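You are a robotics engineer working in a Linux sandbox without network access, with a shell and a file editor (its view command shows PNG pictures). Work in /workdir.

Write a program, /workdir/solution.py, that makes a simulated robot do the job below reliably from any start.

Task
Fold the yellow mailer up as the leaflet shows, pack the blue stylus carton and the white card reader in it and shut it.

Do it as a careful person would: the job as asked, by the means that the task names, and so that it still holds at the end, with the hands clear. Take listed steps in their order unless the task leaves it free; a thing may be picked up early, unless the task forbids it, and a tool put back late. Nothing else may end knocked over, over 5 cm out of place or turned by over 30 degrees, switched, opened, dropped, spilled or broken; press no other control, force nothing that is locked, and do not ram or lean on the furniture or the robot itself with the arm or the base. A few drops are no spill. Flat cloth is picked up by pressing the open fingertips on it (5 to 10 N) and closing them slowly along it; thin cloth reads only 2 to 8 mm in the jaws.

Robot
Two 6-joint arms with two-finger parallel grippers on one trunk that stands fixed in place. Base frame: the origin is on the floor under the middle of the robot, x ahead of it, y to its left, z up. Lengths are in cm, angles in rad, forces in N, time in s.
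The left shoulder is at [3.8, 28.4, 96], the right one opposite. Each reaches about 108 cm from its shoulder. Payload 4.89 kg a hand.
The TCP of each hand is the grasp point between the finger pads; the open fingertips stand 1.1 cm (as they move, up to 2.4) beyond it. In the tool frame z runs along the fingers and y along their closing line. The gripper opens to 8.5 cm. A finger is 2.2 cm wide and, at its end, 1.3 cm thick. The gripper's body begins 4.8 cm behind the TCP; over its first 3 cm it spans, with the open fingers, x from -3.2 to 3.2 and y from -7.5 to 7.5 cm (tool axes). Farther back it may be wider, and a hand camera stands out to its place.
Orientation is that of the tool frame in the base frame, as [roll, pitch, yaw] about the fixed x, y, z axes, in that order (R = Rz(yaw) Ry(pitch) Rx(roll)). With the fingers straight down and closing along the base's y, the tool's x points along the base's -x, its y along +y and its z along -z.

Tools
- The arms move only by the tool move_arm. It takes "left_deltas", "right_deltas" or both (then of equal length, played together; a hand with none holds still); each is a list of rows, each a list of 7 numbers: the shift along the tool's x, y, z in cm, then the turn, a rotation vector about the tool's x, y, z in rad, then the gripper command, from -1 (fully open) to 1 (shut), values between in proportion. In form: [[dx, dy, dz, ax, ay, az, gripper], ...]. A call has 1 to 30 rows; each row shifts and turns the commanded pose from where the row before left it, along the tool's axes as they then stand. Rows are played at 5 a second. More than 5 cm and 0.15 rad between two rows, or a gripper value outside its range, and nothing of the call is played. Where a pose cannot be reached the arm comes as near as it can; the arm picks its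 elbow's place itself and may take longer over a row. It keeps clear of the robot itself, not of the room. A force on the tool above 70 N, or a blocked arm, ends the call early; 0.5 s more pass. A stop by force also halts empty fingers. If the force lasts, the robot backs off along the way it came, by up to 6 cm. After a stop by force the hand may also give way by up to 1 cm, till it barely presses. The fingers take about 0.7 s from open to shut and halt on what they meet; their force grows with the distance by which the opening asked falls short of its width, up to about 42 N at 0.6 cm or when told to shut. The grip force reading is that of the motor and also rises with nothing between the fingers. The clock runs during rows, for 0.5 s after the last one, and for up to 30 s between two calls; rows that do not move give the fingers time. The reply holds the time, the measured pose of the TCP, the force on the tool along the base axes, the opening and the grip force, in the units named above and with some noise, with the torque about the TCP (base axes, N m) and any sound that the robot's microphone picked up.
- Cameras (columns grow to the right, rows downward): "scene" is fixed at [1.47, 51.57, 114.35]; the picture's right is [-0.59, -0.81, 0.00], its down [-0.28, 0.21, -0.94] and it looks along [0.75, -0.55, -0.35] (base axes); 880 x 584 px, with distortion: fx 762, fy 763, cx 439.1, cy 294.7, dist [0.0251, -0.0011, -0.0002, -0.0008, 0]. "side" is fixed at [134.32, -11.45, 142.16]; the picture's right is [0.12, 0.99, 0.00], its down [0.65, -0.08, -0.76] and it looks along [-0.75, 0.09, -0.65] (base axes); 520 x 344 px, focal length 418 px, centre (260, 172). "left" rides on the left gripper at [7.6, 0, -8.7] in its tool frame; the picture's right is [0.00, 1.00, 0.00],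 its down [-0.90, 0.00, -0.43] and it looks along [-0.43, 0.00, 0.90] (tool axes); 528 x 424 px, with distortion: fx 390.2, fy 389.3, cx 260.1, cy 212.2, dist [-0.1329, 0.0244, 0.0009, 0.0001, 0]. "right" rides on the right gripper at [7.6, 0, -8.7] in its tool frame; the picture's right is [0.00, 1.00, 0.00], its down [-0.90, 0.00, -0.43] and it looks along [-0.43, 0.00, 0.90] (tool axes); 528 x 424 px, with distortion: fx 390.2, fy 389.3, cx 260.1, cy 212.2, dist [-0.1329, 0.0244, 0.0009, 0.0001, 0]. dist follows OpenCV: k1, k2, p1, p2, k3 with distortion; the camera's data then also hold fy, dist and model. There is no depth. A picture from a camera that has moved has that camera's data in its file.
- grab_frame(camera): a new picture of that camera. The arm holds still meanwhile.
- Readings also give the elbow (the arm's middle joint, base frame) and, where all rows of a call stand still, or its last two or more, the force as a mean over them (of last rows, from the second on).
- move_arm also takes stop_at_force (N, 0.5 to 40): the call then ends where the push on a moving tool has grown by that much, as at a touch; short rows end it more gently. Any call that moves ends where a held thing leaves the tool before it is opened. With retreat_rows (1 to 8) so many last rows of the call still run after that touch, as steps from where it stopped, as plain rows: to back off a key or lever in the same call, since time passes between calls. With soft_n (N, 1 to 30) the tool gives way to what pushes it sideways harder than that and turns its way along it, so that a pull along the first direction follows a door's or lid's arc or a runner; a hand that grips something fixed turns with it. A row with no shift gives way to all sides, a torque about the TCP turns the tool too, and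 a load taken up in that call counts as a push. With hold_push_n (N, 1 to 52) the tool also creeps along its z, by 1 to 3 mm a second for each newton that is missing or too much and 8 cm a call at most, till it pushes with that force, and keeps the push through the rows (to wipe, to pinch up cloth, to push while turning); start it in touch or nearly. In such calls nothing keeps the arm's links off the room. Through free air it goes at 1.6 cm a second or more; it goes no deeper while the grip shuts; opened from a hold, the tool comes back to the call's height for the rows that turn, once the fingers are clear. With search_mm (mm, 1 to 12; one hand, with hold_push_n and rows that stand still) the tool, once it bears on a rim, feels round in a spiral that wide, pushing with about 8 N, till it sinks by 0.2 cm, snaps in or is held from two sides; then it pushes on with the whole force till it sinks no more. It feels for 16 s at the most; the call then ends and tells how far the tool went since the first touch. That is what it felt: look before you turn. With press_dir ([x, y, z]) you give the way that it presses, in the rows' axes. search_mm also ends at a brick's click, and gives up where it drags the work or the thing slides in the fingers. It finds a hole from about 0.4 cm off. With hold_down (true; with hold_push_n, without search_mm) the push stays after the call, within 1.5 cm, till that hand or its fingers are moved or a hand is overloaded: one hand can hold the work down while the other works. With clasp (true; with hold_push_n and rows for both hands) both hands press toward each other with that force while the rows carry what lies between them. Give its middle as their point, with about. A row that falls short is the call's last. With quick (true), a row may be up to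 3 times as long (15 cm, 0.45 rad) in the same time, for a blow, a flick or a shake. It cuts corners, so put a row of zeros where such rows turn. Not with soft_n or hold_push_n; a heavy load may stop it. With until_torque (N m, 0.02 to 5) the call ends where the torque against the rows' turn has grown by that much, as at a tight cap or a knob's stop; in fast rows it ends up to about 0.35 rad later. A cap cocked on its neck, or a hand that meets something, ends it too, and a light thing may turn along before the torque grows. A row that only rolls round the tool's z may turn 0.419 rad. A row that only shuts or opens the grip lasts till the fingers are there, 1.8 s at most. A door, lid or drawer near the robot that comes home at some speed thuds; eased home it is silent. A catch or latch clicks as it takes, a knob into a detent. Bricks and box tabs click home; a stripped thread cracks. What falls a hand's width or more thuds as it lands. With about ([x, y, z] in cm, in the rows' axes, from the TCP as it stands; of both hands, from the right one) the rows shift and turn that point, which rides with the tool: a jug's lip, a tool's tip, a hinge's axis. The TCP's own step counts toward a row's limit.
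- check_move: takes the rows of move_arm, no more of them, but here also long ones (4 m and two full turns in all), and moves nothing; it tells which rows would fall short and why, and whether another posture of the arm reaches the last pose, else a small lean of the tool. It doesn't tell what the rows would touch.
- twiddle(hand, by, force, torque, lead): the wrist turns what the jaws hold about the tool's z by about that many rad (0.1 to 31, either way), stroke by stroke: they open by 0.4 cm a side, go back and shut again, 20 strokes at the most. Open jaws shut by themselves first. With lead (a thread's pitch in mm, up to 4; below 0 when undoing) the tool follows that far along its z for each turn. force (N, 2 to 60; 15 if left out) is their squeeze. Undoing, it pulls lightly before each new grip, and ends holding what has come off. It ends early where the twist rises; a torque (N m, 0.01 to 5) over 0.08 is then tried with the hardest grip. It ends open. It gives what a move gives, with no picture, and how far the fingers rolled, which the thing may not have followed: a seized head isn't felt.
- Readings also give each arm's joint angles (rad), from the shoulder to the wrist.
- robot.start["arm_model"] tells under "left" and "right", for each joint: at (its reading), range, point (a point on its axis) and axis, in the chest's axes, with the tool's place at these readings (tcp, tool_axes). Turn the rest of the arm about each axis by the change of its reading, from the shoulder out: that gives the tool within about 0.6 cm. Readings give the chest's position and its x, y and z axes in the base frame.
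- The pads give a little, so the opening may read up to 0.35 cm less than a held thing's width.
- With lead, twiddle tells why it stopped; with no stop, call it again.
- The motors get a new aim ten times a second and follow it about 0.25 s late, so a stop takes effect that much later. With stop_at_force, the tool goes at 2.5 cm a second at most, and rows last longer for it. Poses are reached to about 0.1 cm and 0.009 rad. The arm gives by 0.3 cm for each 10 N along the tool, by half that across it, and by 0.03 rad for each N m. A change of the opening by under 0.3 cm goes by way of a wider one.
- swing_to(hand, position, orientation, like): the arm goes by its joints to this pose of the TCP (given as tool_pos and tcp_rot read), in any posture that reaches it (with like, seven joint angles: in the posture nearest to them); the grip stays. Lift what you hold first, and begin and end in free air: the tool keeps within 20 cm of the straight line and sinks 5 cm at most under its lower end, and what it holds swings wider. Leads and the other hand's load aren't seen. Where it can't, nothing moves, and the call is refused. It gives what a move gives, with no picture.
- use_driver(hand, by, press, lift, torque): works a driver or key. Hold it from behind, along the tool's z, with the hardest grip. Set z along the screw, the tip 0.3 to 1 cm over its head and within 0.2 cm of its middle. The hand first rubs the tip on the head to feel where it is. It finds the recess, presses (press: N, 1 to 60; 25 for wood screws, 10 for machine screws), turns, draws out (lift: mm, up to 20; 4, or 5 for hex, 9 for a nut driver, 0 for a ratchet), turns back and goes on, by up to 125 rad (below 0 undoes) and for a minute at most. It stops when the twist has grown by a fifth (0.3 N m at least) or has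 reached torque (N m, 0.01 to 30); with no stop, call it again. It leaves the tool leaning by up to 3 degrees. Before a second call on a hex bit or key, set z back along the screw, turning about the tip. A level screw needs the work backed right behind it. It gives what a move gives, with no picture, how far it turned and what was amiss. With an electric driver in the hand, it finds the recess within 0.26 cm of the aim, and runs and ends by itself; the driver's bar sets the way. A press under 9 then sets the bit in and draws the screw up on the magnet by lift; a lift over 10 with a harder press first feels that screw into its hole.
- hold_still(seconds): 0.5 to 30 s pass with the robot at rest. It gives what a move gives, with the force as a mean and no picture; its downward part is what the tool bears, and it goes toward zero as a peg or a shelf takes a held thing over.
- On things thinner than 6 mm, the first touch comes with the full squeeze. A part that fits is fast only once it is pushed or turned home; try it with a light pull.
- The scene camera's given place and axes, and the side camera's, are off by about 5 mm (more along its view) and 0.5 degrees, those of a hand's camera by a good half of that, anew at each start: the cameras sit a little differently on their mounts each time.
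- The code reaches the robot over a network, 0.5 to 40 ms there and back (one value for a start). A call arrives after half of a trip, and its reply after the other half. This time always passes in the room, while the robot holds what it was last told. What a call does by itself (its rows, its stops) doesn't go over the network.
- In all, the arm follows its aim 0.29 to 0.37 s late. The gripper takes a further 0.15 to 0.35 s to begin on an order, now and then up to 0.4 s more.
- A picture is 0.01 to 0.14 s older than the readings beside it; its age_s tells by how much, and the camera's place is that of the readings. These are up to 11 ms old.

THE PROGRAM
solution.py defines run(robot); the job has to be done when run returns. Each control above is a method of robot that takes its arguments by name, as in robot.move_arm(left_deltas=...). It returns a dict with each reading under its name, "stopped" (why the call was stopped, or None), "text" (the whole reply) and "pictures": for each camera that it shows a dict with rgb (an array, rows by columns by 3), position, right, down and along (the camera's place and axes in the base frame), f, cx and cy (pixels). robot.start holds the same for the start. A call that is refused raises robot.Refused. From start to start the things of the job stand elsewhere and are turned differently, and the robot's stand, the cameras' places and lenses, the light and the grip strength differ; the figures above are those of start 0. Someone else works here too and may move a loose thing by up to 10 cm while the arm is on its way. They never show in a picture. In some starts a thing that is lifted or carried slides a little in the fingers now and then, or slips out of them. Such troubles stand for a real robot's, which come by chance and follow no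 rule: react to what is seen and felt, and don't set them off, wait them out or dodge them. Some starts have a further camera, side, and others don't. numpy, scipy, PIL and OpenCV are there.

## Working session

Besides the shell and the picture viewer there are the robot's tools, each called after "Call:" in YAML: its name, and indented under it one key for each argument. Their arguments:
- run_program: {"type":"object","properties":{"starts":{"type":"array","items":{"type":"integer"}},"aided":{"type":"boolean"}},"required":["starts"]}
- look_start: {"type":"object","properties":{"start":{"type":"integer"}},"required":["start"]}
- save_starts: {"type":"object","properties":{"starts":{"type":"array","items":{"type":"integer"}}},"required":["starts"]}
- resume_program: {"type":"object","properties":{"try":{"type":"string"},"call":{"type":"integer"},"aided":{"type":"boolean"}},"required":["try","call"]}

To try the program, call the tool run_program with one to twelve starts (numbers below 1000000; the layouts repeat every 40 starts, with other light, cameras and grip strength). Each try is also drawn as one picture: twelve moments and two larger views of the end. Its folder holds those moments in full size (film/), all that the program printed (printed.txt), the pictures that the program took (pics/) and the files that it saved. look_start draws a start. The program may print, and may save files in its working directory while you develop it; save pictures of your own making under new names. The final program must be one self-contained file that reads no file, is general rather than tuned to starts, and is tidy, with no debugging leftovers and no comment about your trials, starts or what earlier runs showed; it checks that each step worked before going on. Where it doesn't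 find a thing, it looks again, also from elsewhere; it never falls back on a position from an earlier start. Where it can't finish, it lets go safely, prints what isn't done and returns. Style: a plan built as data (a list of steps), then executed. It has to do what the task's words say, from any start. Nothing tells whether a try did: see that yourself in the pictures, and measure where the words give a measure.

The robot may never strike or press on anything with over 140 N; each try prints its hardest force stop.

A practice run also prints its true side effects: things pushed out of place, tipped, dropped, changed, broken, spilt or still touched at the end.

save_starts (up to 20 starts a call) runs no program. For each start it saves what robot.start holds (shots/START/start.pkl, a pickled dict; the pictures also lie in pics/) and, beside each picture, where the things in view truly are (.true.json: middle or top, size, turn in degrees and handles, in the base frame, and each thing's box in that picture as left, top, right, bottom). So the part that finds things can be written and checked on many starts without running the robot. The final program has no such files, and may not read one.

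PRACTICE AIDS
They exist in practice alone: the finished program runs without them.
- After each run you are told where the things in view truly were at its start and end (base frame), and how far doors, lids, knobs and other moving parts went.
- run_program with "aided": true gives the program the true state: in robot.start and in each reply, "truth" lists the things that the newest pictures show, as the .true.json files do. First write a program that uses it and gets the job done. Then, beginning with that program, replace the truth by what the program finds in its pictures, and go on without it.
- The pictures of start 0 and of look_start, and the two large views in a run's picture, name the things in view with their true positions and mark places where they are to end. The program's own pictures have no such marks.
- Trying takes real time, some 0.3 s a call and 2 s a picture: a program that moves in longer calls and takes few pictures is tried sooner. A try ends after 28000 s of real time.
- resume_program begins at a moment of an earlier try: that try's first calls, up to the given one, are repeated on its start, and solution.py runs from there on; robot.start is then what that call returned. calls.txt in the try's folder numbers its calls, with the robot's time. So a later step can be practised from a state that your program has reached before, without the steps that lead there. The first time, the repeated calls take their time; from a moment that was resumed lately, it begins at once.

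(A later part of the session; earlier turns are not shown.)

View /workdir/dev/ends_077.png

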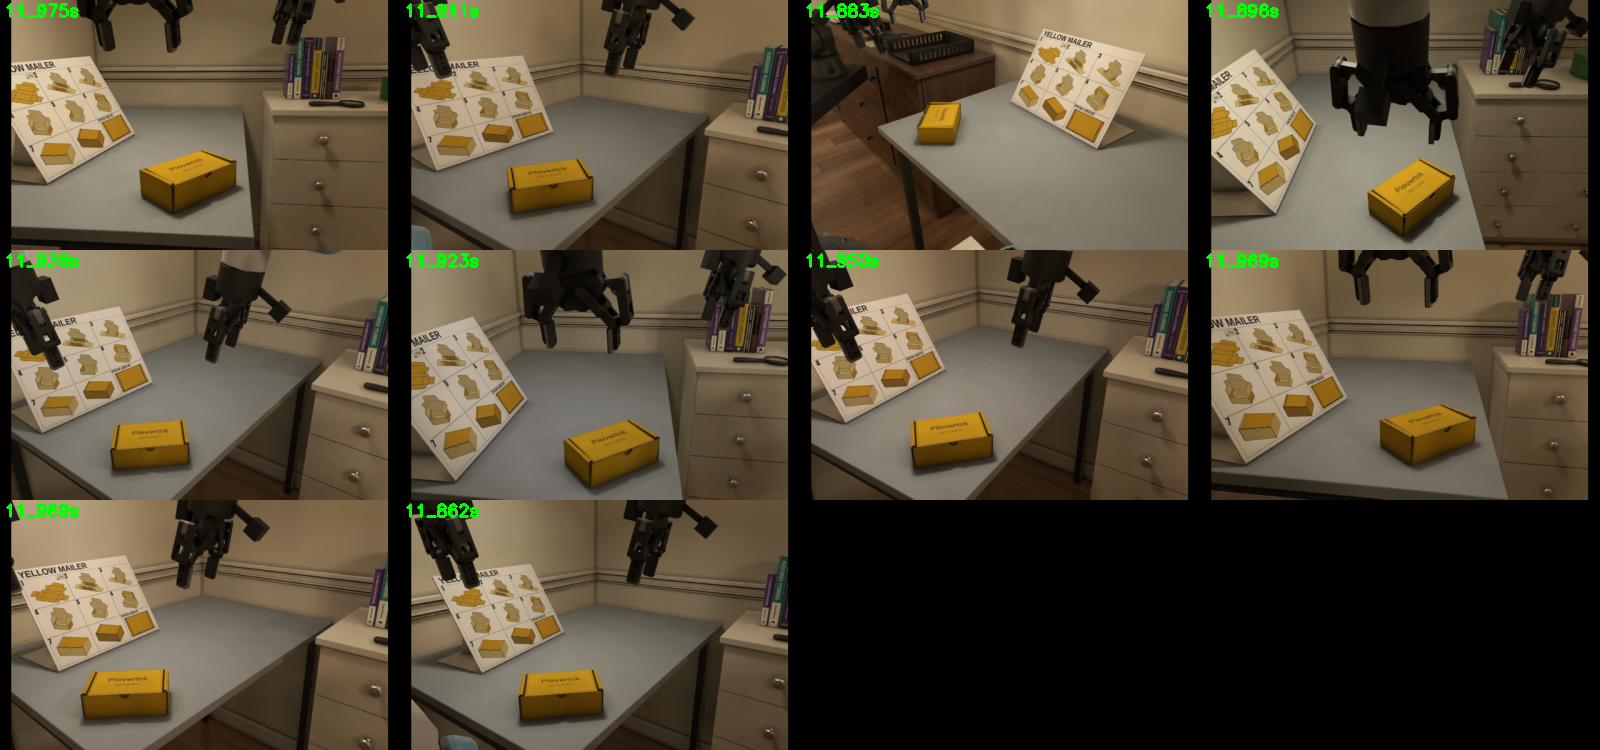

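View /workdir/dev/r91.png

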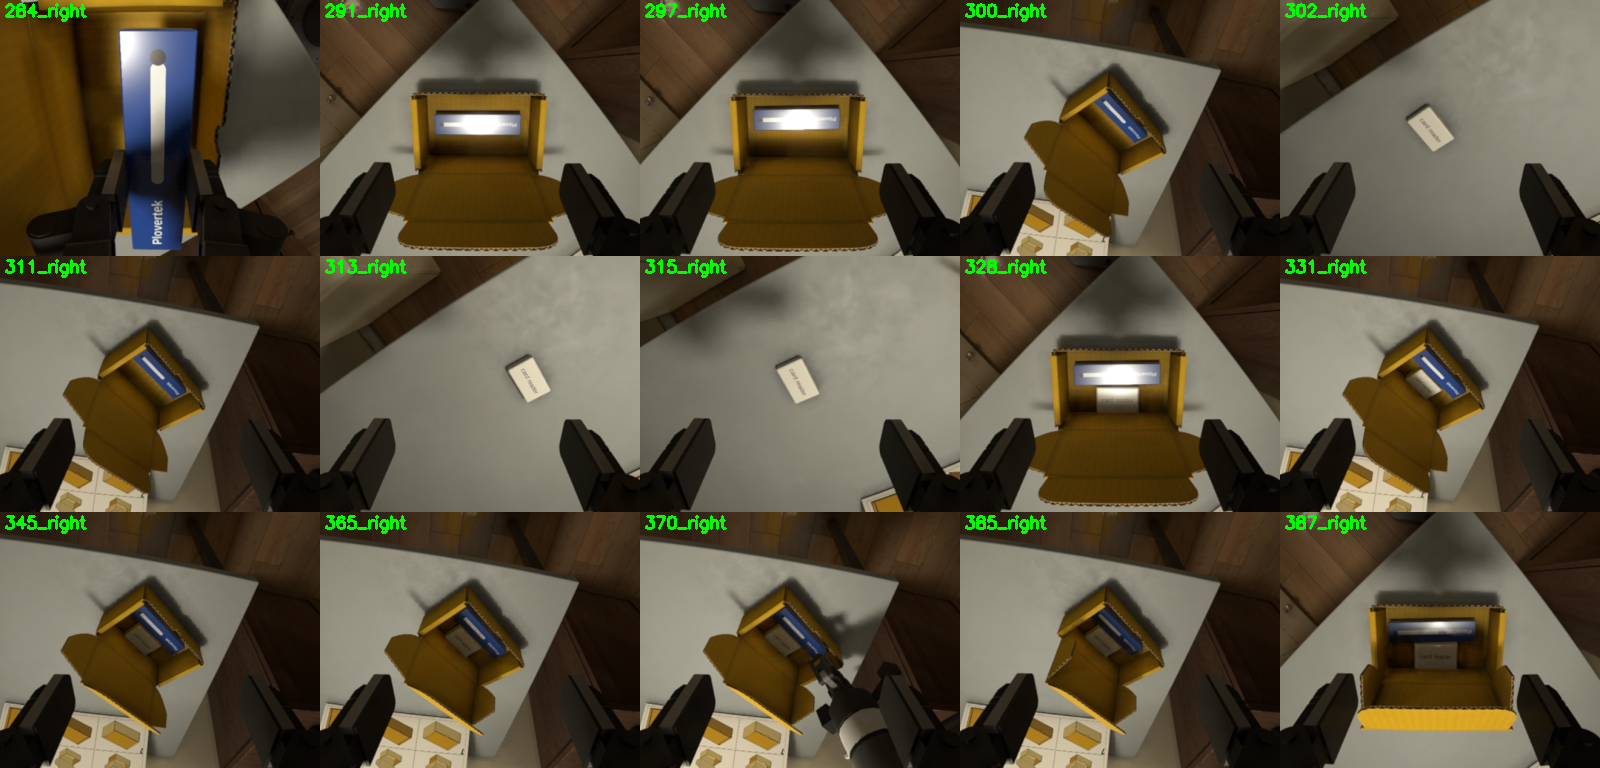

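```bash
cd /workdir && for r in runs/07[4-7]_start*; do cmp -s solution.py $r/solution.py || echo "differs: $r"; done; echo checked; cat runs/07[4-7]_start*/printed.txt | sort | uniq -c
```

```text
checked
     20 The mailer is folded, packed and shut.
      4 fold the left wing: the wing has caught on the finger
      1 pack the card reader: the card reader is not in the fingers
      1 pack the card reader: the card reader is not where it was seen
```

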